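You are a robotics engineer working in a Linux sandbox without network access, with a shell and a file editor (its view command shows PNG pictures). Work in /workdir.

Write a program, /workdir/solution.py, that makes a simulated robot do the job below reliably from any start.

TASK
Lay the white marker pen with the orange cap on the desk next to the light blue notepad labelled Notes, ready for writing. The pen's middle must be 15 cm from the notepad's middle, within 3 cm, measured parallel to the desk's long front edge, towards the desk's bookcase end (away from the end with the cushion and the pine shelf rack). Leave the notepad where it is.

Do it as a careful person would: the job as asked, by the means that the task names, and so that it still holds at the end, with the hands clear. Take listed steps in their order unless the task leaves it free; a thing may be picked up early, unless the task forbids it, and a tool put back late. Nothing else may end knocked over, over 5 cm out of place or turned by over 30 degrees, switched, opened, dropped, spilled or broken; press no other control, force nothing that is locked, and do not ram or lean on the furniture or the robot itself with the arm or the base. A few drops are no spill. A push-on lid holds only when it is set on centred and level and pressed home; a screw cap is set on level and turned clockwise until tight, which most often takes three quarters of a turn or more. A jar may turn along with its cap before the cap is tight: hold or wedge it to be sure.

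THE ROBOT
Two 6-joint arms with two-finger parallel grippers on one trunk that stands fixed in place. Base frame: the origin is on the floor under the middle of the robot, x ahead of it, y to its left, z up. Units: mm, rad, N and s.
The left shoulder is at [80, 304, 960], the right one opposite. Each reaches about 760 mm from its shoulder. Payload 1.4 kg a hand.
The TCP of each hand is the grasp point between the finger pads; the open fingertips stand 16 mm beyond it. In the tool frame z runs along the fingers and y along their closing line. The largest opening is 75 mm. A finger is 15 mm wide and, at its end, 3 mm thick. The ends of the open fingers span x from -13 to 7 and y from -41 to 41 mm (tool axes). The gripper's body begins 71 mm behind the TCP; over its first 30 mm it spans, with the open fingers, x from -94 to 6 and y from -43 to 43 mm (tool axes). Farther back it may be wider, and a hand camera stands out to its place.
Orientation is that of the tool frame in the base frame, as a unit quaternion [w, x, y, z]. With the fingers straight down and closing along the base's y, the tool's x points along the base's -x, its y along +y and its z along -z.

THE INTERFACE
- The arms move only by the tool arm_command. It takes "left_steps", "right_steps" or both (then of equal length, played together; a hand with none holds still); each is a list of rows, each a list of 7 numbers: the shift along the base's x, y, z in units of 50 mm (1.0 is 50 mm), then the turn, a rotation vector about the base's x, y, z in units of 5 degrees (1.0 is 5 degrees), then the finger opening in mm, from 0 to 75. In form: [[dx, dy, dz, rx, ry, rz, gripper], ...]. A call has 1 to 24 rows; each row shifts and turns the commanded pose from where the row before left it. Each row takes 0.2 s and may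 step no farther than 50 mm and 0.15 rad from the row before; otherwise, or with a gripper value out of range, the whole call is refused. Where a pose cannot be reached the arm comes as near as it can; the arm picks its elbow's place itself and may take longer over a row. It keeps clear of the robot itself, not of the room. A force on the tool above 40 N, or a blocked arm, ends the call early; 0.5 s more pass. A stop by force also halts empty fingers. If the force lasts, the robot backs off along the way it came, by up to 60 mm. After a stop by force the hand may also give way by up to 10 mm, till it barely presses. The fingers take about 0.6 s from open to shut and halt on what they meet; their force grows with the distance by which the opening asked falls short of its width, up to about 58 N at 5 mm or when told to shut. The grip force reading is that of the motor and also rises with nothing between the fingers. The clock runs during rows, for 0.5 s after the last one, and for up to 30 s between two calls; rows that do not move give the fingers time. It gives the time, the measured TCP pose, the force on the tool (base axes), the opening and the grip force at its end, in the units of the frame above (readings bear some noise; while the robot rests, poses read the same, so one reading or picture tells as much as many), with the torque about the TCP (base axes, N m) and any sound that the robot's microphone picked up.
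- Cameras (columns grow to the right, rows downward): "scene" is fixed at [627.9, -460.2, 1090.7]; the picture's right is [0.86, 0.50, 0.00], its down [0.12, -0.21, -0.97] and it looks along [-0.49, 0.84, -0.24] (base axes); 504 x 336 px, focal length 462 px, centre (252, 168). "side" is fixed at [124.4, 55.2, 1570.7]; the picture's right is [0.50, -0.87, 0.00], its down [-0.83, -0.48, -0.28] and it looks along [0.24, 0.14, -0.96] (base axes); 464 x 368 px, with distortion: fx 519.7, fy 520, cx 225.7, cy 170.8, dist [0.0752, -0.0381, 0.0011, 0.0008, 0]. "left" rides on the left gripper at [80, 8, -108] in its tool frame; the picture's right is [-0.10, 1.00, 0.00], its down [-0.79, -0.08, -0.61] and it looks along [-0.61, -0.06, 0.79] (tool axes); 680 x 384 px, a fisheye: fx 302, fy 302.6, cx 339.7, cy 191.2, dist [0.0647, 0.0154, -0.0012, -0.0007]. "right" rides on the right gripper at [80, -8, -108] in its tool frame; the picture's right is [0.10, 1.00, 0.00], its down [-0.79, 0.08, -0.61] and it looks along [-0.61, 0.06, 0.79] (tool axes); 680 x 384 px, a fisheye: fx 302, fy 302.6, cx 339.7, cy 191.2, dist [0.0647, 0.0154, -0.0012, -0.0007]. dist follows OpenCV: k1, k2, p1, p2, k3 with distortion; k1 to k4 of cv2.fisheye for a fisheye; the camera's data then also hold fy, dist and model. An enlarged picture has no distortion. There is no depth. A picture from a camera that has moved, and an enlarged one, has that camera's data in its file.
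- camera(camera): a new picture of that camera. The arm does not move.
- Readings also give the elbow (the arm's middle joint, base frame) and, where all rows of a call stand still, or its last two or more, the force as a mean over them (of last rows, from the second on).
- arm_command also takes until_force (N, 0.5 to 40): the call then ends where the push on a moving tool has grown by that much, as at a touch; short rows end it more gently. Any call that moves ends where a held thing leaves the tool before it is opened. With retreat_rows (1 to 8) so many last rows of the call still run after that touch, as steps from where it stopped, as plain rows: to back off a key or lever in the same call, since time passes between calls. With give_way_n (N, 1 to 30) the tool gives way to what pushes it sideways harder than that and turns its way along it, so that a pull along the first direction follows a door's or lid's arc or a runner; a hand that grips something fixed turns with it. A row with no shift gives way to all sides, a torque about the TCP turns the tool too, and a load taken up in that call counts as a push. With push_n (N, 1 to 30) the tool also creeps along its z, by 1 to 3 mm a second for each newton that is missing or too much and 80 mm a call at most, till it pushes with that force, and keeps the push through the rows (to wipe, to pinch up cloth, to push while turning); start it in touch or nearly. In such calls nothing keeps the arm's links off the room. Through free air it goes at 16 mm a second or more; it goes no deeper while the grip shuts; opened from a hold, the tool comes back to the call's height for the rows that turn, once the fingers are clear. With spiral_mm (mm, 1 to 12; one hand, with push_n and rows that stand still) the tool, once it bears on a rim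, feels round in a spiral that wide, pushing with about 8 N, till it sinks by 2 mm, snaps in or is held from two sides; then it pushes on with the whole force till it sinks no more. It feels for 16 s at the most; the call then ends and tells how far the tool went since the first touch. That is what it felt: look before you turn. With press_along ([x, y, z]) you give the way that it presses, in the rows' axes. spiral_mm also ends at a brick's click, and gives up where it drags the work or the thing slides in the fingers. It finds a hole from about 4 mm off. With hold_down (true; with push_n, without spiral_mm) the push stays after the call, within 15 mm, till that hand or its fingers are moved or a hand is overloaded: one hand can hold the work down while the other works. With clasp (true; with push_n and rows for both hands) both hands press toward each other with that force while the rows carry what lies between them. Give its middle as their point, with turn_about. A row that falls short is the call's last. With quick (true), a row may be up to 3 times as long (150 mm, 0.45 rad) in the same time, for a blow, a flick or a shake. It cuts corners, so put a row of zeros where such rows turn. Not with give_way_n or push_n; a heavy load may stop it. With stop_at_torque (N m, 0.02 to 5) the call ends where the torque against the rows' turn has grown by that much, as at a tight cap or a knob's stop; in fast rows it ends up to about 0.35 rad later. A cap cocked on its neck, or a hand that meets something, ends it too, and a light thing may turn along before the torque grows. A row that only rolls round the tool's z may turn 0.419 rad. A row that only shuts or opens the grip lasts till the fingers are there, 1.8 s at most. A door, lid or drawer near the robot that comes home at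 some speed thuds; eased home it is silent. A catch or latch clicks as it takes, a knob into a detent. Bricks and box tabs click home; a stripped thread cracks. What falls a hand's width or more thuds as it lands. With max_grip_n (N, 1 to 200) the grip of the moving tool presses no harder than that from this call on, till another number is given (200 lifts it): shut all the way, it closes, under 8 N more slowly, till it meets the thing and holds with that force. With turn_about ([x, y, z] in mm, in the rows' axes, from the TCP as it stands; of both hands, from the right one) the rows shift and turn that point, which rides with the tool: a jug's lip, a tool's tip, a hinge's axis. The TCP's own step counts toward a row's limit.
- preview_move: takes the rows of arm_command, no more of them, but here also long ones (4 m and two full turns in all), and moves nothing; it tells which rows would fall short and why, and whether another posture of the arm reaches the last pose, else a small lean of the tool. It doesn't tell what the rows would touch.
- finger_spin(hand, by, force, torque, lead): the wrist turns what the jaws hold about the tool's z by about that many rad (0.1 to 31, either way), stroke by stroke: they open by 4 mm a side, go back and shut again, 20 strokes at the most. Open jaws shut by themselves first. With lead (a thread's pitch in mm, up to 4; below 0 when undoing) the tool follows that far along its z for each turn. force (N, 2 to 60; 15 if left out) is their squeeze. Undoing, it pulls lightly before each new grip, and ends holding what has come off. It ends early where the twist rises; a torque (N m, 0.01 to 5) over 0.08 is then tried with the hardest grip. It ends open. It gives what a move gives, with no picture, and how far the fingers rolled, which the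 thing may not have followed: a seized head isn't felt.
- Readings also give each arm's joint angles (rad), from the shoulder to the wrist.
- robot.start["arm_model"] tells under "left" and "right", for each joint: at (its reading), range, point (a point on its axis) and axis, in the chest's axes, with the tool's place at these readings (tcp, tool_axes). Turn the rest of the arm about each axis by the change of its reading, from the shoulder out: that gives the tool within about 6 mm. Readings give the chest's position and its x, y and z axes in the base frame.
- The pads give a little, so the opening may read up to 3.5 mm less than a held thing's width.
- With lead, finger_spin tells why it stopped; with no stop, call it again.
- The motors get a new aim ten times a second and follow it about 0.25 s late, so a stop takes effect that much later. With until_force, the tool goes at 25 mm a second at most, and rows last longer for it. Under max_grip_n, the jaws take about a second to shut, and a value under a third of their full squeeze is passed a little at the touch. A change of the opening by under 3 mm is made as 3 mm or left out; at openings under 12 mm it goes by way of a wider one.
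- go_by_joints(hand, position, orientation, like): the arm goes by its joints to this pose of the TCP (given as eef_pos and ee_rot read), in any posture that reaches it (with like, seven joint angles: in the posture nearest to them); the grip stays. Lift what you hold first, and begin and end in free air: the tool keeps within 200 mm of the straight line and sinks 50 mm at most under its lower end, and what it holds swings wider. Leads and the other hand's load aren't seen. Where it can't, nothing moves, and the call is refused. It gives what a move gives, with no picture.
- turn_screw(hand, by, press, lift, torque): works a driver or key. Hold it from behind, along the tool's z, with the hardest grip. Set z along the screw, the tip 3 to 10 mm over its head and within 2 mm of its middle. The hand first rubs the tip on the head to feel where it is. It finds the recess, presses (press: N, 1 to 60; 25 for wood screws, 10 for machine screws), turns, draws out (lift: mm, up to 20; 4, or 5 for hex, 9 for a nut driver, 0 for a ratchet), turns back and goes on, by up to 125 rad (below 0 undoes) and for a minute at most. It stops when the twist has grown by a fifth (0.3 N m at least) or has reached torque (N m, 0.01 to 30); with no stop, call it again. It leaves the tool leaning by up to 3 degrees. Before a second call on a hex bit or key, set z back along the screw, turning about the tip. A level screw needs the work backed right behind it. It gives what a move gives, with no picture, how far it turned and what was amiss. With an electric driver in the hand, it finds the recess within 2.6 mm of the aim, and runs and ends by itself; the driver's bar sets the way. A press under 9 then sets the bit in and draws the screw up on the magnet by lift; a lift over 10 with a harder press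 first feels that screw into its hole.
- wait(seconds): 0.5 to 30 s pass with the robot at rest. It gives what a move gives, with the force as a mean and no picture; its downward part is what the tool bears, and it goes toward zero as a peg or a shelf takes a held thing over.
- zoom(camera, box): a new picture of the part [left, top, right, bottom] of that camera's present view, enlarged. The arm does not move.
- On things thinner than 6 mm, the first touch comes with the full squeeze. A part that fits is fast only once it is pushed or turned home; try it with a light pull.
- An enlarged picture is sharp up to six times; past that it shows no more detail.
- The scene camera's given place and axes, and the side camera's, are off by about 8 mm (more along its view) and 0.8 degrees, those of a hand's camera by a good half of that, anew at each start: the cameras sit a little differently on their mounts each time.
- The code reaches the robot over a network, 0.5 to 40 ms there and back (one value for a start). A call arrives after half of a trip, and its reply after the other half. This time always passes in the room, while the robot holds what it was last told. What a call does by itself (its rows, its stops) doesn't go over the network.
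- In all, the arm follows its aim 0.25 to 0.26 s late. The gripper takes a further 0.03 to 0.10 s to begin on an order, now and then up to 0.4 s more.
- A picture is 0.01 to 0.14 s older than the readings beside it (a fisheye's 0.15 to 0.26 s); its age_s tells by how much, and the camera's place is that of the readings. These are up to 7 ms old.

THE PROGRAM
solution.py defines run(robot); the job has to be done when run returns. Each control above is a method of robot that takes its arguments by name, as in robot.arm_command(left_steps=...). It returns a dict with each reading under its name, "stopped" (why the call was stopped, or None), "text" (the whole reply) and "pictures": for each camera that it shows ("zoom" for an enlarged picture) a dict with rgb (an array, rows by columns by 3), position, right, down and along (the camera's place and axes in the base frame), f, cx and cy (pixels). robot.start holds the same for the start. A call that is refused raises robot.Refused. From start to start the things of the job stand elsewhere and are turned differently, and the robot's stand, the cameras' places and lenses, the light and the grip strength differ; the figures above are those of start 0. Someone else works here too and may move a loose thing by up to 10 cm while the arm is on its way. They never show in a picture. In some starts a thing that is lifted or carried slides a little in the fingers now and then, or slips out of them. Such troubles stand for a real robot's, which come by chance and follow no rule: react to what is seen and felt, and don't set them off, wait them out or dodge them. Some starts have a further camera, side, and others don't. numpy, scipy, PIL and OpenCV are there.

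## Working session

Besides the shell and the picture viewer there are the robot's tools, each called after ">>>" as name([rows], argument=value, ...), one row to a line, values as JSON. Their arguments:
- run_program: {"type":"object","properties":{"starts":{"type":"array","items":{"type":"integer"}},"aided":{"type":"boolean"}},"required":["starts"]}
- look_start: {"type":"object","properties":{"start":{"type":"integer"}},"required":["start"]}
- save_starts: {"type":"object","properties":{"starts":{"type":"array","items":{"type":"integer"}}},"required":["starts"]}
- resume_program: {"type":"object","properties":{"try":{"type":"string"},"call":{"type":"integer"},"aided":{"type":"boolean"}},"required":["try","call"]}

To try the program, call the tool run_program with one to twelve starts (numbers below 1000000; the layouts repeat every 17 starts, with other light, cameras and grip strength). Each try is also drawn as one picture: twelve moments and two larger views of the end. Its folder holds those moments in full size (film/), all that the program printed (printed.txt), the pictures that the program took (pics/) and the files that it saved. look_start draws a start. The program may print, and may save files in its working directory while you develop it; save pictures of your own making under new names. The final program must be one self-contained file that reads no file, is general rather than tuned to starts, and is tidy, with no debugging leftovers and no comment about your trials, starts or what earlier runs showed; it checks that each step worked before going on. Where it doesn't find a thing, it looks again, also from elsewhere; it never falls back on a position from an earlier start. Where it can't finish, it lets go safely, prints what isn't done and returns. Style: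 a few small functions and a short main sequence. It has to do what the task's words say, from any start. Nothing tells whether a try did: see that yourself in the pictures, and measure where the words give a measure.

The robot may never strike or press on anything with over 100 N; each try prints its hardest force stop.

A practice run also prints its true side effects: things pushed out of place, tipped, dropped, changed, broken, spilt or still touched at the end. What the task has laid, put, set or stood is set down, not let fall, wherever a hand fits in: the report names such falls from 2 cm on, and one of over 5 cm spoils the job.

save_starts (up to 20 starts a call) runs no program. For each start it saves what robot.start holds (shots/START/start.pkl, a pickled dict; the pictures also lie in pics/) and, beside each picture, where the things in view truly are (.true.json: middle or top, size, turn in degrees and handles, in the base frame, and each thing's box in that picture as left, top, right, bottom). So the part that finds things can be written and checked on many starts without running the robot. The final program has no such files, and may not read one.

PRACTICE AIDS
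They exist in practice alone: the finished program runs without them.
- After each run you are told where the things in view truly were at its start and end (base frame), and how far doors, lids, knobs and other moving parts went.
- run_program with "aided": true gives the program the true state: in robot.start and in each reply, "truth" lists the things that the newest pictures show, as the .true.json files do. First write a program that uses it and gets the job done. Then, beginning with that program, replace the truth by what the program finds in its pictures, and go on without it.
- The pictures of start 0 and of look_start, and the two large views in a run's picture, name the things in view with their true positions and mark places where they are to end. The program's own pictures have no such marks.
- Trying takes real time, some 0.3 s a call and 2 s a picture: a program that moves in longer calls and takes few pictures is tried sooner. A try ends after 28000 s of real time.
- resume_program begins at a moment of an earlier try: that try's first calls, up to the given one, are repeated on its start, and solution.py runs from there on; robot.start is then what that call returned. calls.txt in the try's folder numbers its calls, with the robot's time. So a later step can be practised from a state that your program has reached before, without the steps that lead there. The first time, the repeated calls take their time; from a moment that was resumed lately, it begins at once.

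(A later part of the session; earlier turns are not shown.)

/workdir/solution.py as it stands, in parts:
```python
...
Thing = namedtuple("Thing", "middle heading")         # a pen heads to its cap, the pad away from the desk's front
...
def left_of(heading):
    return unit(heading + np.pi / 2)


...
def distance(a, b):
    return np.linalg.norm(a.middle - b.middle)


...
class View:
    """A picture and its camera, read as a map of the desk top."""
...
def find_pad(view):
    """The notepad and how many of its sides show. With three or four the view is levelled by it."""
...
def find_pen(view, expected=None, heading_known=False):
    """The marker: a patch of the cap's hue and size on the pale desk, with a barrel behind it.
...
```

View /workdir/view/a.png

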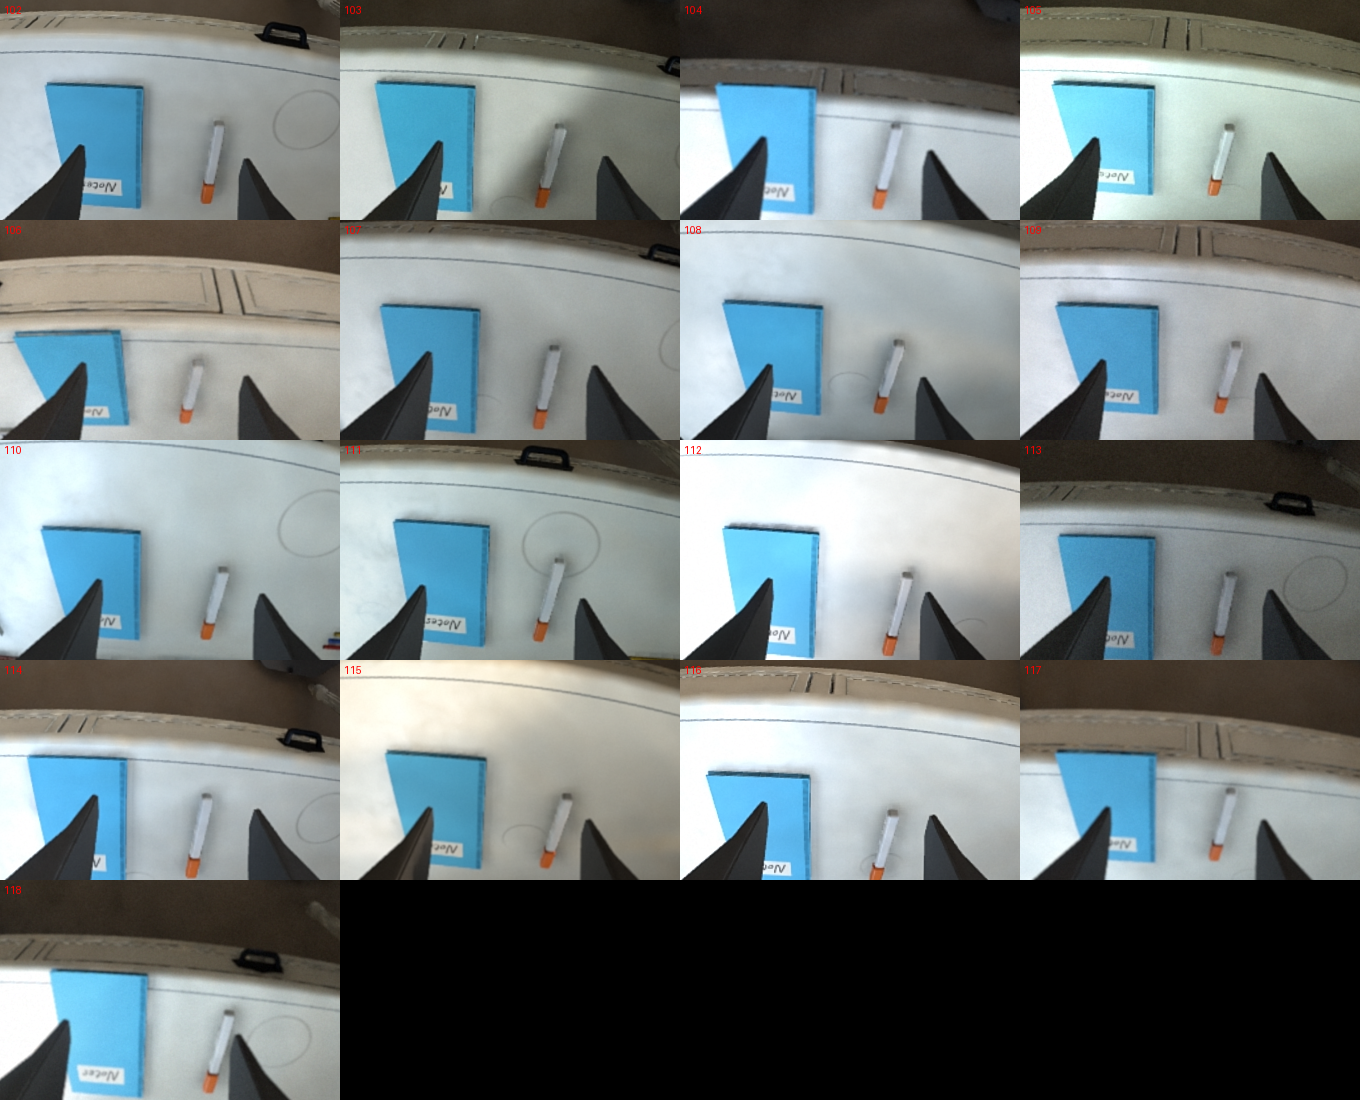

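```bash
cd /workdir && cat > seq.py <<'EOF'
import sys, glob, json, numpy as np
from PIL import Image, ImageDraw
import solution as S
rows = []
for d in sys.argv[1:]:
    tiles = []
    print(d)
    for f in sorted(glob.glob(d + '/pics/*.png')):
        if '000_' in f: continue
        p = json.load(open(f[:-4] + '.json')); p['rgb'] = np.array(Image.open(f).convert('RGB'))
        v = S.View(p); pad, sides = S.find_pad(v); pen = S.find_pen(v)
        print('  ', f.split('/')[-1], 'cam', np.round(p['position']), 'pad', pad and pad.middle.round(), sides, 'pen', pen and (pen.middle.round(), round(np.degrees(pen.heading))), 'off', pen and pad and round(S.distance(pen, S.Thing(pad.middle + 150 * S.left_of(pad.heading % np.pi), 0))))
EOF
mv seq.py seqv.py; python seqv.py runs/019_start104 runs/019_start106 runs/020_start113
python - <<'EOF'
from PIL import Image
ims=[Image.open(f'/workdir/runs/{d}/film.png').crop((0,0,1280,600)) for d in ('019_start104','019_start106','020_start113')]
o=Image.new('RGB',(1280,1800))
for i,im in enumerate(ims): o.paste(im,(0,600*i))
o.save('/workdir/view/a.png')
EOF
```

```text
runs/019_start104
   001_side.png cam [ 168.   10. 1545.] pad [ 663. -223.] 3 pen (array([557.,  47.]), 44) off 163
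   006_right.png cam [ 421. -352. 1065.] pad [ 666. -239.] 3 pen None off None
   009_right.png cam [ 392. -335. 1059.] pad [ 666. -228.] 2 pen None off None
   013_right.png cam [ 428. -418. 1026.] pad [ 662. -240.] 3 pen None off None
   014_side.png cam [ 168.   10. 1545.] pad [ 666. -213.] 3 pen (array([561.,  56.]), 44) off 163
   017_right.png cam [ 352. -181. 1024.] pad [ 668. -229.] 3 pen (array([567.,  50.]), 45) off 170
   022_right.png cam [432. -94. 922.] pad None 0 pen (array([553.,  43.]), 45) off None
   027_right.png cam [471. -54. 872.] pad None 0 pen None off None
   031_right.png cam [ 423. -366. 1058.] pad [ 663. -236.] 3 pen None off None
   035_right.png cam [ 390. -325. 1058.] pad [ 666. -227.] 2 pen (array([621., 116.]), 48) off 243
   038_right.png cam [ 428. -416. 1024.] pad [ 663. -238.] 3 pen None off None
   039_side.png cam [ 168.   10. 1545.] pad [ 666. -213.] 3 pen (array([623., 137.]), 44) off 251
   043_right.png cam [ 388. -124.  981.] pad [ 664. -234.] 3 pen (array([625., 125.]), 45) off 259
   048_right.png cam [442. -64. 909.] pad None 0 pen (array([602., 111.]), 45) off None
   052_right.png cam [488. -16. 848.] pad None 0 pen None off None
   062_right.png cam [481. -22. 812.] pad None 0 pen None off None
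   069_right.png cam [ 438. -258.  836.] pad [ 666. -232.] 3 pen None off None
   084_right.png cam [ 421. -364. 1062.] pad [ 663. -236.] 3 pen (array([ 585., -116.]), 45) off 29
   088_right.png cam [ 482. -228.  954.] pad [ 661. -232.] 3 pen (array([ 581., -113.]), 45) off 27
   093_right.png cam [ 509. -196.  893.] pad [ 661. -232.] 3 pen (array([ 581., -112.]), 45) off 27
   102_right.png cam [ 502. -198.  853.] pad [ 664. -231.] 3 pen (array([ 580., -101.]), 36) off 28
   109_right.png cam [ 476. -210.  879.] pad [ 664. -235.] 3 pen None off None
   123_right.png cam [ 422. -358. 1057.] pad [ 664. -236.] 3 pen (array([ 561., -128.]), 44) off 2
runs/019_start106
   001_side.png cam [ 635.   36. 1729.] pad [ 747. -250.] 2 pen (array([416., 131.]), 45) off 535
   006_right.png cam [ 452. -431.  981.] pad [ 755. -280.] 4 pen (array([403., 161.]), 54) off 417
   011_right.png cam [298.   6. 919.] pad None 0 pen (array([425., 138.]), 46) off None
   015_right.png cam [340.  37. 859.] pad None 0 pen (array([419., 128.]), 46) off None
   023_right.png cam [335.  27. 828.] pad None 0 pen (array([413., 123.]), 46) off None
   030_right.png cam [ 566. -277.  858.] pad [ 761. -289.] 3 pen None off None
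   046_right.png cam [ 469. -469.  969.] pad [ 755. -279.] 4 pen (array([ 661., -159.]), 48) off 24
   051_right.png cam [ 534. -319.  914.] pad [ 762. -284.] 3 pen (array([ 665., -166.]), 46) off 19
   056_right.png cam [ 582. -271.  847.] pad [ 760. -288.] 3 pen (array([ 662., -169.]), 45) off 20
   065_right.png cam [ 571. -277.  813.] pad None 0 pen (array([ 652., -188.]), 46) off None
   073_right.png cam [ 559. -295.  839.] pad [ 762. -288.] 3 pen None off None
   090_right.png cam [ 470. -471.  970.] pad [ 754. -279.] 4 pen (array([ 660., -172.]), 48) off 17
runs/020_start113
   001_side.png cam [ 489.  -64. 1589.] pad None 0 pen (array([465., 233.]), 45) off None
   002_scene.png cam [ 833. -374. 1135.] pad None 0 pen (array([450., 251.]), 45) off None
   003_right.png cam [ 249.  -63. 1040.] pad [573. -92.] 3 pen (array([464., 228.]), 42) off 208
   007_right.png cam [ 326. -211. 1059.] pad [579. -92.] 4 pen None off None
   011_right.png cam [ 304. -169. 1060.] pad [581. -83.] 3 pen None off None
   014_right.png cam [ 370. -234. 1064.] pad [580. -88.] 4 pen None off None
   015_side.png cam [ 489.  -64. 1589.] pad None 0 pen (array([465., 233.]), 45) off None
   020_left.png cam [ 296.   95. 1096.] pad [ 566. -109.] 4 pen (array([463., 213.]), 42) off 209
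   025_left.png cam [344. 125. 964.] pad [ 566. -100.] 2 pen (array([455., 228.]), 40) off 216
   029_left.png cam [368. 163. 902.] pad None 0 pen (array([454., 230.]), 40) off None
   038_left.png cam [367. 164. 860.] pad None 0 pen (array([456., 228.]), 42) off None
   045_left.png cam [401. -34. 891.] pad [576. -95.] 3 pen None off None
   060_right.png cam [ 338. -205. 1063.] pad [578. -88.] 4 pen (array([500.,  37.]), 42) off 25
   066_left.png cam [388. -58. 956.] pad [577. -94.] 3 pen (array([499.,  33.]), 40) off 24
   071_left.png cam [403. -33. 898.] pad [577. -92.] 3 pen (array([500.,  35.]), 42) off 24
   082_left.png cam [405. -31. 863.] pad [585. -88.] 3 pen (array([509.,  38.]), 46) off 20
   089_left.png cam [384. -46. 888.] pad [578. -95.] 3 pen None off None
   105_right.png cam [ 334. -205. 1063.] pad [579. -89.] 4 pen (array([484.,  22.]), 44) off 5
```

View /workdir/view/a.png

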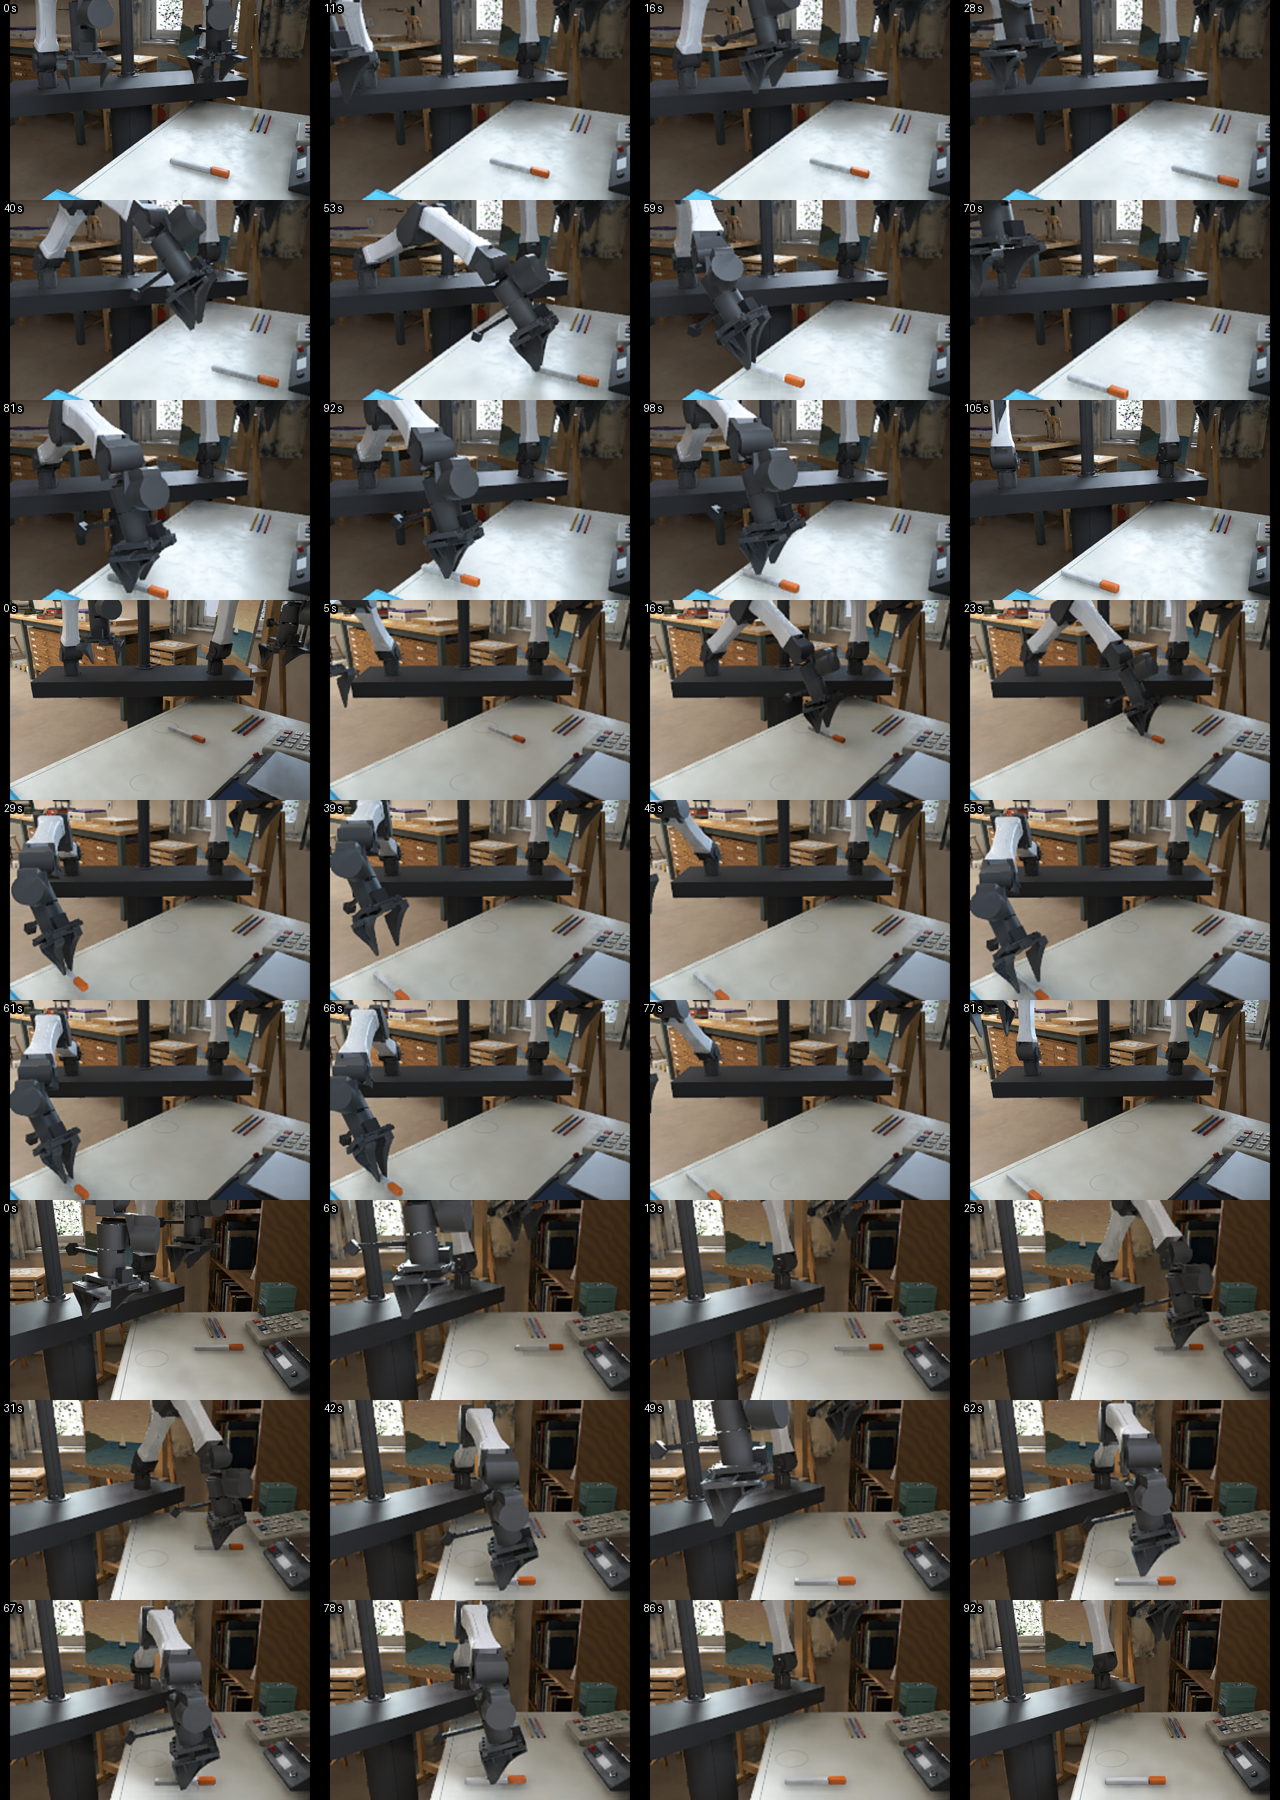

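>>> run_program(starts=[1006,1010,2026,2030,3011,3024,4016,4017,5006,5007,6004,6008])

```text
start 1006: the program ran to its end; ended at 43 s after 42 calls; force stops 0; side effects: none; picture: runs/021_start1006/film.png
truly, at the start (base frame, mm): marker middle [651.0, 14.0, 768.0], turned -45.0 degrees; white desk wing top [778.0, 71.0, 760.0], turned -45.0 degrees; blunt pencil middle [380.0, 377.0, 764.0], turned 46.0 degrees; jotter middle [733.0, -162.0, 764.0], turned -45.0 degrees; blunt pencil middle [394.0, 391.0, 764.0], turned 46.0 degrees; blunt pencil middle [408.0, 405.0, 764.0], turned 45.0 degrees; desk stamp drawer middle [513.0, 182.0, 650.0], slid to 0.0 (shut 0.0, open 360.0)
truly, at the end (base frame, mm): marker middle [630.0, -43.0, 768.0], turned -44.0 degrees; white desk wing top [778.0, 71.0, 760.0], turned -45.0 degrees; blunt pencil middle [380.0, 377.0, 764.0], turned 46.0 degrees; blunt pencil middle [394.0, 391.0, 764.0], turned 46.0 degrees; blunt pencil middle [408.0, 405.0, 764.0], turned 45.0 degrees; adder clear key middle [512.0, 463.0, 795.0], slid to -0.0 (shut 0.0, open 3.0); adder zero key middle [533.0, 442.0, 795.0], slid to -0.0 (shut 0.0, open 3.0); adder equals key middle [555.0, 420.0, 795.0], slid to -0.0 (shut 0.0, open 3.0); adder one key middle [533.0, 484.0, 801.0], slid to -0.0 (shut 0.0, open 3.0); adder two key middle [555.0, 463.0, 801.0], slid to -0.0 (shut 0.0, open 3.0); adder plus key middle [576.0, 399.0, 795.0], slid to -0.0 (shut 0.0, open 3.0); adder three key middle [576.0, 442.0, 801.0], slid to -0.0 (shut 0.0, open 3.0); adder four key middle [555.0, 505.0, 807.0], slid to -0.0 (shut 0.0, open 3.0); adder minus key middle [597.0, 420.0, 801.0], slid to -0.0 (shut 0.0, open 3.0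); adder five key middle [576.0, 484.0, 807.0], slid to -0.0 (shut 0.0, open 3.0); adder six key middle [597.0, 463.0, 807.0], slid to -0.0 (shut 0.0, open 3.0)
truly, parts that move: desk stamp drawer slides from 0 (shut) to 360 (open) mm: 0 at the start, 0 to 0 on the way, 0 at the end; adder clear key slides from 0 (shut) to 3 (open) mm: -0 at the start, -0 to -0 on the way, -0 at the end; adder zero key slides from 0 (shut) to 3 (open) mm: -0 at the start, -0 to -0 on the way, -0 at the end; adder equals key slides from 0 (shut) to 3 (open) mm: -0 at the start, -0 to -0 on the way, -0 at the end; adder one key slides from 0 (shut) to 3 (open) mm: -0 at the start, -0 to -0 on the way, -0 at the end; adder two key slides from 0 (shut) to 3 (open) mm: -0 at the start, -0 to -0 on the way, -0 at the end; adder plus key slides from 0 (shut) to 3 (open) mm: -0 at the start, -0 to -0 on the way, -0 at the end; adder three key slides from 0 (shut) to 3 (open) mm: -0 at the start, -0 to -0 on the way, -0 at the end
The pen lies beside the notepad.

start 1010: the program ran to its end; ended at 44 s after 43 calls; force stops 0; side effects: none; picture: runs/021_start1010/film.png
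truly, at the start (base frame, mm): marker middle [683.0, -4.0, 768.0], turned -45.0 degrees; white desk wing top [742.0, 35.0, 760.0], turned -45.0 degrees; blunt pencil middle [359.0, 356.0, 764.0], turned 46.0 degrees; blunt pencil middle [373.0, 370.0, 764.0], turned 45.0 degrees; blunt pencil middle [344.0, 342.0, 764.0], turned 46.0 degrees; adder clear key middle [477.0, 427.0, 795.0], slid to -0.0 (shut 0.0, open 3.0); adder one key middle [498.0, 449.0, 801.0], slid to -0.0 (shut 0.0, open 3.0); pencil sharpener middle [467.0, 594.0, 822.0], turned -45.0 degrees; adder zero key middle [498.0, 406.0, 795.0], slid to -0.0 (shut 0.0, open 3.0); shavings drawer middle [451.0, 578.0, 784.0], slid to 0.0 (shut 0.0, open 56.0); adder four key middle [519.0, 470.0, 807.0], slid to -0.0 (shut 0.0, open 3.0); adder two key middle [519.0, 427.0, 801.0], slid to -0.0 (shut 0.0, open 3.0); adder equals key middle [519.0, 385.0, 795.0], slid to -0.0 (shut 0.0, open 3.0); adder five key middle [541.0, 449.0, 807.0], slid to -0.0 (shut 0.0, open 3.0); adder seven key middle [541.0, 491.0, 813.0], slid to -0.0 (shut 0.0, open 3.0); adder three key middle [541.0, 406.0, 801.0], slid to -0.0 (shut 0.0, open 3.0)
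truly, at the end (base frame, mm): marker middle [608.0, -77.0, 768.0], turned -44.0 degrees; white desk wing top [742.0, 35.0, 760.0], turned -45.0 degrees; blunt pencil middle [344.0, 342.0, 764.0], turned 46.0 degrees; blunt pencil middle [359.0, 356.0, 764.0], turned 46.0 degrees; blunt pencil middle [373.0, 370.0, 764.0], turned 45.0 degrees; adder clear key middle [477.0, 427.0, 795.0], slid to -0.0 (shut 0.0, open 3.0); adder zero key middle [498.0, 406.0, 795.0], slid to -0.0 (shut 0.0, open 3.0); adder one key middle [498.0, 449.0, 801.0], slid to -0.0 (shut 0.0, open 3.0); adder equals key middle [519.0, 385.0, 795.0], slid to -0.0 (shut 0.0, open 3.0); adder two key middle [519.0, 427.0, 801.0], slid to -0.0 (shut 0.0, open 3.0); adder plus key middle [541.0, 364.0, 795.0], slid to -0.0 (shut 0.0, open 3.0); adder three key middle [541.0, 406.0, 801.0], slid to -0.0 (shut 0.0, open 3.0); adder four key middle [519.0, 470.0, 807.0], slid to -0.0 (shut 0.0, open 3.0); adder five key middle [541.0, 449.0, 807.0], slid to -0.0 (shut 0.0, open 3.0); adder minus key middle [562.0, 385.0, 801.0], slid to -0.0 (shut 0.0, open 3.0); adder six key middle [562.0, 427.0, 807.0], slid to -0.0 (shut 0.0, open 3.0)
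truly, parts that move: adder clear key slides from 0 (shut) to 3 (open) mm: -0 at the start, -0 to -0 on the way, -0 at the end; adder one key slides from 0 (shut) to 3 (open) mm: -0 at the start, -0 to -0 on the way, -0 at the end; adder zero key slides from 0 (shut) to 3 (open) mm: -0 at the start, -0 to -0 on the way, -0 at the end; shavings drawer slides from 0 (shut) to 56 (open) mm: 0 at the start, 0 to 0 on the way, 0 at the end; adder four key slides from 0 (shut) to 3 (open) mm: -0 at the start, -0 to -0 on the way, -0 at the end; adder two key slides from 0 (shut) to 3 (open) mm: -0 at the start, -0 to -0 on the way, -0 at the end; adder equals key slides from 0 (shut) to 3 (open) mm: -0 at the start, -0 to -0 on the way, -0 at the end; adder five key slides from 0 (shut) to 3 (open) mm: -0 at the start, -0 to -0 on the way, -0 at the end
The pen lies beside the notepad.

start 2026: the program ran to its end; ended at 55 s after 53 calls; force stops 0; side effects: none; picture: runs/021_start2026/film.png
truly, at the start (base frame, mm): marker middle [651.0, 14.0, 768.0], turned -45.0 degrees; white desk wing top [778.0, 71.0, 760.0], turned -45.0 degrees; blunt pencil middle [380.0, 377.0, 764.0], turned 46.0 degrees; blunt pencil middle [394.0, 391.0, 764.0], turned 46.0 degrees; blunt pencil middle [408.0, 405.0, 764.0], turned 45.0 degrees; desk stamp drawer middle [513.0, 182.0, 650.0], slid to 0.0 (shut 0.0, open 360.0); letter scale switch middle [628.0, 321.0, 793.0], slid to 0.0 (shut 0.0, open 14.0); adder plus key middle [576.0, 399.0, 795.0], slid to -0.0 (shut 0.0, open 3.0); adder equals key middle [555.0, 420.0, 795.0], slid to -0.0 (shut 0.0, open 3.0); adder zero key middle [533.0, 442.0, 795.0], slid to -0.0 (shut 0.0, open 3.0);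 adder clear key middle [512.0, 463.0, 795.0], slid to -0.0 (shut 0.0, open 3.0); adder minus key middle [597.0, 420.0, 801.0], slid to -0.0 (shut 0.0, open 3.0); adder three key middle [576.0, 442.0, 801.0], slid to -0.0 (shut 0.0, open 3.0); adder two key middle [555.0, 463.0, 801.0], slid to -0.0 (shut 0.0, open 3.0); adder one key middle [533.0, 484.0, 801.0], slid to -0.0 (shut 0.0, open 3.0); tare key middle [713.0, 239.0, 789.0], slid to -0.0 (shut 0.0, open 3.0)
truly, at the end (base frame, mm): marker middle [635.0, -54.0, 768.0], turned -44.0 degrees; white desk wing top [778.0, 71.0, 760.0], turned -45.0 degrees; blunt pencil middle [380.0, 377.0, 764.0], turned 46.0 degrees; blunt pencil middle [394.0, 391.0, 764.0], turned 46.0 degrees; blunt pencil middle [408.0, 405.0, 764.0], turned 45.0 degrees; adder clear key middle [512.0, 463.0, 795.0], slid to -0.0 (shut 0.0, open 3.0); adder zero key middle [533.0, 442.0, 795.0], slid to -0.0 (shut 0.0, open 3.0); adder equals key middle [555.0, 420.0, 795.0], slid to -0.0 (shut 0.0, open 3.0); adder one key middle [533.0, 484.0, 801.0], slid to -0.0 (shut 0.0, open 3.0); adder two key middle [555.0, 463.0, 801.0], slid to -0.0 (shut 0.0, open 3.0); adder plus key middle [576.0, 399.0, 795.0], slid to -0.0 (shut 0.0, open 3.0); adder three key middle [576.0, 442.0, 801.0], slid to -0.0 (shut 0.0, open 3.0); adder four key middle [555.0, 505.0, 807.0], slid to -0.0 (shut 0.0, open 3.0); adder minus key middle [597.0, 420.0, 801.0], slid to -0.0 (shut 0.0, open 3.0); adder five key middle [576.0, 484.0, 807.0], slid to -0.0 (shut 0.0, open 3.0); adder six key middle [597.0, 463.0, 807.0], slid to -0.0 (shut 0.0, open 3.0)
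truly, parts that move: desk stamp drawer slides from 0 (shut) to 360 (open) mm: 0 at the start, 0 to 0 on the way, 0 at the end; letter scale switch slides from 0 (shut) to 14 (open) mm: 0 at the start, 0 to 0 on the way, 0 at the end; adder plus key slides from 0 (shut) to 3 (open) mm: -0 at the start, -0 to -0 on the way, -0 at the end; adder equals key slides from 0 (shut) to 3 (open) mm: -0 at the start, -0 to -0 on the way, -0 at the end; adder zero key slides from 0 (shut) to 3 (open) mm: -0 at the start, -0 to -0 on the way, -0 at the end; adder clear key slides from 0 (shut) to 3 (open) mm: -0 at the start, -0 to -0 on the way, -0 at the end; adder minus key slides from 0 (shut) to 3 (open) mm: -0 at the start, -0 to -0 on the way, -0 at the end; adder three key slides from 0 (shut) to 3 (open) mm: -0 at the start, -0 to -0 on the way, -0 at the end
The pen lies beside the notepad.

start 2030: the program ran to its end; ended at 45 s after 44 calls; force stops 0; side effects: none; picture: runs/021_start2030/film.png
truly, at the start (base frame, mm): marker middle [683.0, -4.0, 768.0], turned -45.0 degrees; white desk wing top [742.0, 35.0, 760.0], turned -45.0 degrees; blunt pencil middle [344.0, 342.0, 764.0], turned 46.0 degrees; blunt pencil middle [359.0, 356.0, 764.0], turned 46.0 degrees; blunt pencil middle [373.0, 370.0, 764.0], turned 45.0 degrees; desk stamp drawer middle [477.0, 146.0, 650.0], slid to 0.0 (shut 0.0, open 360.0); adder equals key middle [519.0, 385.0, 795.0], slid to -0.0 (shut 0.0, open 3.0); adder plus key middle [541.0, 364.0, 795.0], slid to -0.0 (shut 0.0, open 3.0); letter scale switch middle [592.0, 285.0, 793.0], slid to 0.0 (shut 0.0, open 14.0); adder zero key middle [498.0, 406.0, 795.0], slid to -0.0 (shut 0.0, open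 3.0); adder clear key middle [477.0, 427.0, 795.0], slid to -0.0 (shut 0.0, open 3.0); jotter middle [715.0, -190.0, 764.0], turned -45.0 degrees
truly, at the end (base frame, mm): marker middle [613.0, -79.0, 768.0], turned -44.0 degrees; white desk wing top [742.0, 35.0, 760.0], turned -45.0 degrees; blunt pencil middle [344.0, 342.0, 764.0], turned 46.0 degrees; blunt pencil middle [359.0, 356.0, 764.0], turned 46.0 degrees; blunt pencil middle [373.0, 370.0, 764.0], turned 45.0 degrees; adder clear key middle [477.0, 427.0, 795.0], slid to -0.0 (shut 0.0, open 3.0); adder zero key middle [498.0, 406.0, 795.0], slid to -0.0 (shut 0.0, open 3.0); adder one key middle [498.0, 449.0, 801.0], slid to -0.0 (shut 0.0, open 3.0); adder equals key middle [519.0, 385.0, 795.0], slid to -0.0 (shut 0.0, open 3.0); adder two key middle [519.0, 427.0, 801.0], slid to -0.0 (shut 0.0, open 3.0); adder plus key middle [541.0, 364.0, 795.0], slid to -0.0 (shut 0.0, open 3.0); adder three key middle [541.0, 406.0, 801.0], slid to -0.0 (shut 0.0, open 3.0); adder four key middle [519.0, 470.0, 807.0], slid to -0.0 (shut 0.0, open 3.0); adder five key middle [541.0, 449.0, 807.0], slid to -0.0 (shut 0.0, open 3.0); adder minus key middle [562.0, 385.0, 801.0], slid to -0.0 (shut 0.0, open 3.0); adder six key middle [562.0, 427.0, 807.0], slid to -0.0 (shut 0.0, open 3.0)
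truly, parts that move: desk stamp drawer slides from 0 (shut) to 360 (open) mm: 0 at the start, 0 to 0 on the way, 0 at the end; adder equals key slides from 0 (shut) to 3 (open) mm: -0 at the start, -0 to -0 on the way, -0 at the end; adder plus key slides from 0 (shut) to 3 (open) mm: -0 at the start, -0 to -0 on the way, -0 at the end; letter scale switch slides from 0 (shut) to 14 (open) mm: 0 at the start, 0 to 0 on the way, 0 at the end; adder zero key slides from 0 (shut) to 3 (open) mm: -0 at the start, -0 to -0 on the way, -0 at the end; adder clear key slides from 0 (shut) to 3 (open) mm: -0 at the start, -0 to -0 on the way, -0 at the end; adder one key slides from 0 (shut) to 3 (open) mm: -0 at the start, -0 to -0 on the way, -0 at the end; adder two key slides from 0 (shut) to 3 (open) mm: -0 at the start, -0 to -0 on the way, -0 at the end
The pen lies beside the notepad.

start 3011: the program ran to its end; ended at 51 s after 51 calls; force stops 0; side effects: none; picture: runs/021_start3011/film.png
truly, at the start (base frame, mm): marker middle [555.0, 37.0, 768.0], turned -45.0 degrees; white desk wing top [742.0, 35.0, 760.0], turned -45.0 degrees; jotter middle [660.0, -231.0, 764.0], turned -45.0 degrees; blunt pencil middle [344.0, 342.0, 764.0], turned 46.0 degrees; blunt pencil middle [359.0, 356.0, 764.0], turned 46.0 degrees; blunt pencil middle [373.0, 370.0, 764.0], turned 45.0 degrees; desk stamp drawer middle [477.0, 146.0, 650.0], slid to 0.0 (shut 0.0, open 360.0); letter scale switch middle [592.0, 285.0, 793.0], slid to 0.0 (shut 0.0, open 14.0); adder plus key middle [541.0, 364.0, 795.0], slid to -0.0 (shut 0.0, open 3.0); adder equals key middle [519.0, 385.0, 795.0], slid to -0.0 (shut 0.0, open 3.0); adder zero key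 middle [498.0, 406.0, 795.0], slid to -0.0 (shut 0.0, open 3.0)
truly, at the end (base frame, mm): marker middle [566.0, -128.0, 768.0], turned -45.0 degrees; white desk wing top [742.0, 35.0, 760.0], turned -45.0 degrees; blunt pencil middle [344.0, 342.0, 764.0], turned 46.0 degrees; blunt pencil middle [359.0, 356.0, 764.0], turned 46.0 degrees; blunt pencil middle [373.0, 370.0, 764.0], turned 45.0 degrees; adder clear key middle [477.0, 427.0, 795.0], slid to -0.0 (shut 0.0, open 3.0); adder zero key middle [498.0, 406.0, 795.0], slid to -0.0 (shut 0.0, open 3.0); adder one key middle [498.0, 449.0, 801.0], slid to -0.0 (shut 0.0, open 3.0); adder equals key middle [519.0, 385.0, 795.0], slid to -0.0 (shut 0.0, open 3.0); adder two key middle [519.0, 427.0, 801.0], slid to -0.0 (shut 0.0, open 3.0); adder plus key middle [541.0, 364.0, 795.0], slid to -0.0 (shut 0.0, open 3.0); adder three key middle [541.0, 406.0, 801.0], slid to -0.0 (shut 0.0, open 3.0); adder four key middle [519.0, 470.0, 807.0], slid to -0.0 (shut 0.0, open 3.0); adder five key middle [541.0, 449.0, 807.0], slid to -0.0 (shut 0.0, open 3.0); adder minus key middle [562.0, 385.0, 801.0], slid to -0.0 (shut 0.0, open 3.0); adder six key middle [562.0, 427.0, 807.0], slid to -0.0 (shut 0.0, open 3.0)
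truly, parts that move: desk stamp drawer slides from 0 (shut) to 360 (open) mm: 0 at the start, 0 to 0 on the way, 0 at the end; letter scale switch slides from 0 (shut) to 14 (open) mm: 0 at the start, 0 to 0 on the way, 0 at the end; adder plus key slides from 0 (shut) to 3 (open) mm: -0 at the start, -0 to -0 on the way, -0 at the end; adder equals key slides from 0 (shut) to 3 (open) mm: -0 at the start, -0 to -0 on the way, -0 at the end; adder zero key slides from 0 (shut) to 3 (open) mm: -0 at the start, -0 to -0 on the way, -0 at the end; adder clear key slides from 0 (shut) to 3 (open) mm: -0 at the start, -0 to -0 on the way, -0 at the end; adder one key slides from 0 (shut) to 3 (open) mm: -0 at the start, -0 to -0 on the way, -0 at the end; adder two key slides from 0 (shut) to 3 (open) mm: -0 at the start, -0 to -0 on the way, -0 at the end
The pen lies beside the notepad.

start 3024: the program ran to its end; ended at 51 s after 52 calls; force stops 0; side effects: none; picture: runs/021_start3024/film.png
truly, at the start (base frame, mm): marker middle [621.0, -38.0, 768.0], turned -45.0 degrees; white desk wing top [742.0, 35.0, 760.0], turned -45.0 degrees; blunt pencil middle [359.0, 356.0, 764.0], turned 46.0 degrees; blunt pencil middle [373.0, 370.0, 764.0], turned 45.0 degrees; blunt pencil middle [344.0, 342.0, 764.0], turned 46.0 degrees; adder clear key middle [477.0, 427.0, 795.0], slid to -0.0 (shut 0.0, open 3.0); adder one key middle [498.0, 449.0, 801.0], slid to -0.0 (shut 0.0, open 3.0); pencil sharpener middle [467.0, 594.0, 822.0], turned -45.0 degrees; adder zero key middle [498.0, 406.0, 795.0], slid to -0.0 (shut 0.0, open 3.0); shavings drawer middle [451.0, 578.0, 784.0], slid to 0.0 (shut 0.0, open 56.0); adder four key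 middle [519.0, 470.0, 807.0], slid to -0.0 (shut 0.0, open 3.0); adder two key middle [519.0, 427.0, 801.0], slid to -0.0 (shut 0.0, open 3.0); adder equals key middle [519.0, 385.0, 795.0], slid to -0.0 (shut 0.0, open 3.0); adder five key middle [541.0, 449.0, 807.0], slid to -0.0 (shut 0.0, open 3.0); adder seven key middle [541.0, 491.0, 813.0], slid to -0.0 (shut 0.0, open 3.0); adder three key middle [541.0, 406.0, 801.0], slid to -0.0 (shut 0.0, open 3.0)
truly, at the end (base frame, mm): marker middle [591.0, -158.0, 768.0], turned -46.0 degrees; white desk wing top [742.0, 35.0, 760.0], turned -45.0 degrees; blunt pencil middle [344.0, 342.0, 764.0], turned 46.0 degrees; blunt pencil middle [359.0, 356.0, 764.0], turned 46.0 degrees; blunt pencil middle [373.0, 370.0, 764.0], turned 45.0 degrees; adder clear key middle [477.0, 427.0, 795.0], slid to -0.0 (shut 0.0, open 3.0); adder zero key middle [498.0, 406.0, 795.0], slid to -0.0 (shut 0.0, open 3.0); adder one key middle [498.0, 449.0, 801.0], slid to -0.0 (shut 0.0, open 3.0); adder equals key middle [519.0, 385.0, 795.0], slid to -0.0 (shut 0.0, open 3.0); adder two key middle [519.0, 427.0, 801.0], slid to -0.0 (shut 0.0, open 3.0); adder plus key middle [541.0, 364.0, 795.0], slid to -0.0 (shut 0.0, open 3.0); adder three key middle [541.0, 406.0, 801.0], slid to -0.0 (shut 0.0, open 3.0); adder four key middle [519.0, 470.0, 807.0], slid to -0.0 (shut 0.0, open 3.0); adder five key middle [541.0, 449.0, 807.0], slid to -0.0 (shut 0.0, open 3.0); adder minus key middle [562.0, 385.0, 801.0], slid to -0.0 (shut 0.0, open 3.0); adder six key middle [562.0, 427.0, 807.0], slid to -0.0 (shut 0.0, open 3.0)
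truly, parts that move: adder clear key slides from 0 (shut) to 3 (open) mm: -0 at the start, -0 to -0 on the way, -0 at the end; adder one key slides from 0 (shut) to 3 (open) mm: -0 at the start, -0 to -0 on the way, -0 at the end; adder zero key slides from 0 (shut) to 3 (open) mm: -0 at the start, -0 to -0 on the way, -0 at the end; shavings drawer slides from 0 (shut) to 56 (open) mm: 0 at the start, 0 to 0 on the way, 0 at the end; adder four key slides from 0 (shut) to 3 (open) mm: -0 at the start, -0 to -0 on the way, -0 at the end; adder two key slides from 0 (shut) to 3 (open) mm: -0 at the start, -0 to -0 on the way, -0 at the end; adder equals key slides from 0 (shut) to 3 (open) mm: -0 at the start, -0 to -0 on the way, -0 at the end; adder five key slides from 0 (shut) to 3 (open) mm: -0 at the start, -0 to -0 on the way, -0 at the end
A step failed: the pen was not under the hand.
The pen lies beside the notepad.

start 4016: the program ran to its end; ended at 57 s after 50 calls; force stops 0; side effects: none; picture: runs/021_start4016/film.png
truly, at the start (base frame, mm): marker middle [423.0, 127.0, 768.0], turned -45.0 degrees; white desk wing top [742.0, 35.0, 760.0], turned -45.0 degrees; blunt pencil middle [359.0, 356.0, 764.0], turned 46.0 degrees; blunt pencil middle [373.0, 370.0, 764.0], turned 45.0 degrees; blunt pencil middle [344.0, 342.0, 764.0], turned 46.0 degrees; adder clear key middle [477.0, 427.0, 795.0], slid to -0.0 (shut 0.0, open 3.0); pencil sharpener middle [467.0, 594.0, 822.0], turned -45.0 degrees; adder one key middle [498.0, 449.0, 801.0], slid to -0.0 (shut 0.0, open 3.0); shavings drawer middle [451.0, 578.0, 784.0], slid to 0.0 (shut 0.0, open 56.0); adder zero key middle [498.0, 406.0, 795.0], slid to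 -0.0 (shut 0.0, open 3.0); adder four key middle [519.0, 470.0, 807.0], slid to -0.0 (shut 0.0, open 3.0); adder two key middle [519.0, 427.0, 801.0], slid to -0.0 (shut 0.0, open 3.0); adder equals key middle [519.0, 385.0, 795.0], slid to -0.0 (shut 0.0, open 3.0); adder five key middle [541.0, 449.0, 807.0], slid to -0.0 (shut 0.0, open 3.0); adder seven key middle [541.0, 491.0, 813.0], slid to -0.0 (shut 0.0, open 3.0); adder three key middle [541.0, 406.0, 801.0], slid to -0.0 (shut 0.0, open 3.0)
truly, at the end (base frame, mm): marker middle [641.0, -181.0, 768.0], turned -45.0 degrees; white desk wing top [742.0, 35.0, 760.0], turned -45.0 degrees; blunt pencil middle [344.0, 342.0, 764.0], turned 46.0 degrees; blunt pencil middle [359.0, 356.0, 764.0], turned 46.0 degrees; blunt pencil middle [373.0, 370.0, 764.0], turned 45.0 degrees; adder clear key middle [477.0, 427.0, 795.0], slid to -0.0 (shut 0.0, open 3.0); adder zero key middle [498.0, 406.0, 795.0], slid to -0.0 (shut 0.0, open 3.0); adder equals key middle [519.0, 385.0, 795.0], slid to -0.0 (shut 0.0, open 3.0); adder one key middle [498.0, 449.0, 801.0], slid to -0.0 (shut 0.0, open 3.0); adder two key middle [519.0, 427.0, 801.0], slid to -0.0 (shut 0.0, open 3.0); adder plus key middle [541.0, 364.0, 795.0], slid to -0.0 (shut 0.0, open 3.0); adder three key middle [541.0, 406.0, 801.0], slid to -0.0 (shut 0.0, open 3.0); adder four key middle [519.0, 470.0, 807.0], slid to -0.0 (shut 0.0, open 3.0); adder five key middle [541.0, 449.0, 807.0], slid to -0.0 (shut 0.0, open 3.0); adder minus key middle [562.0, 385.0, 801.0], slid to -0.0 (shut 0.0, open 3.0); adder six key middle [562.0, 427.0, 807.0], slid to -0.0 (shut 0.0, open 3.0)
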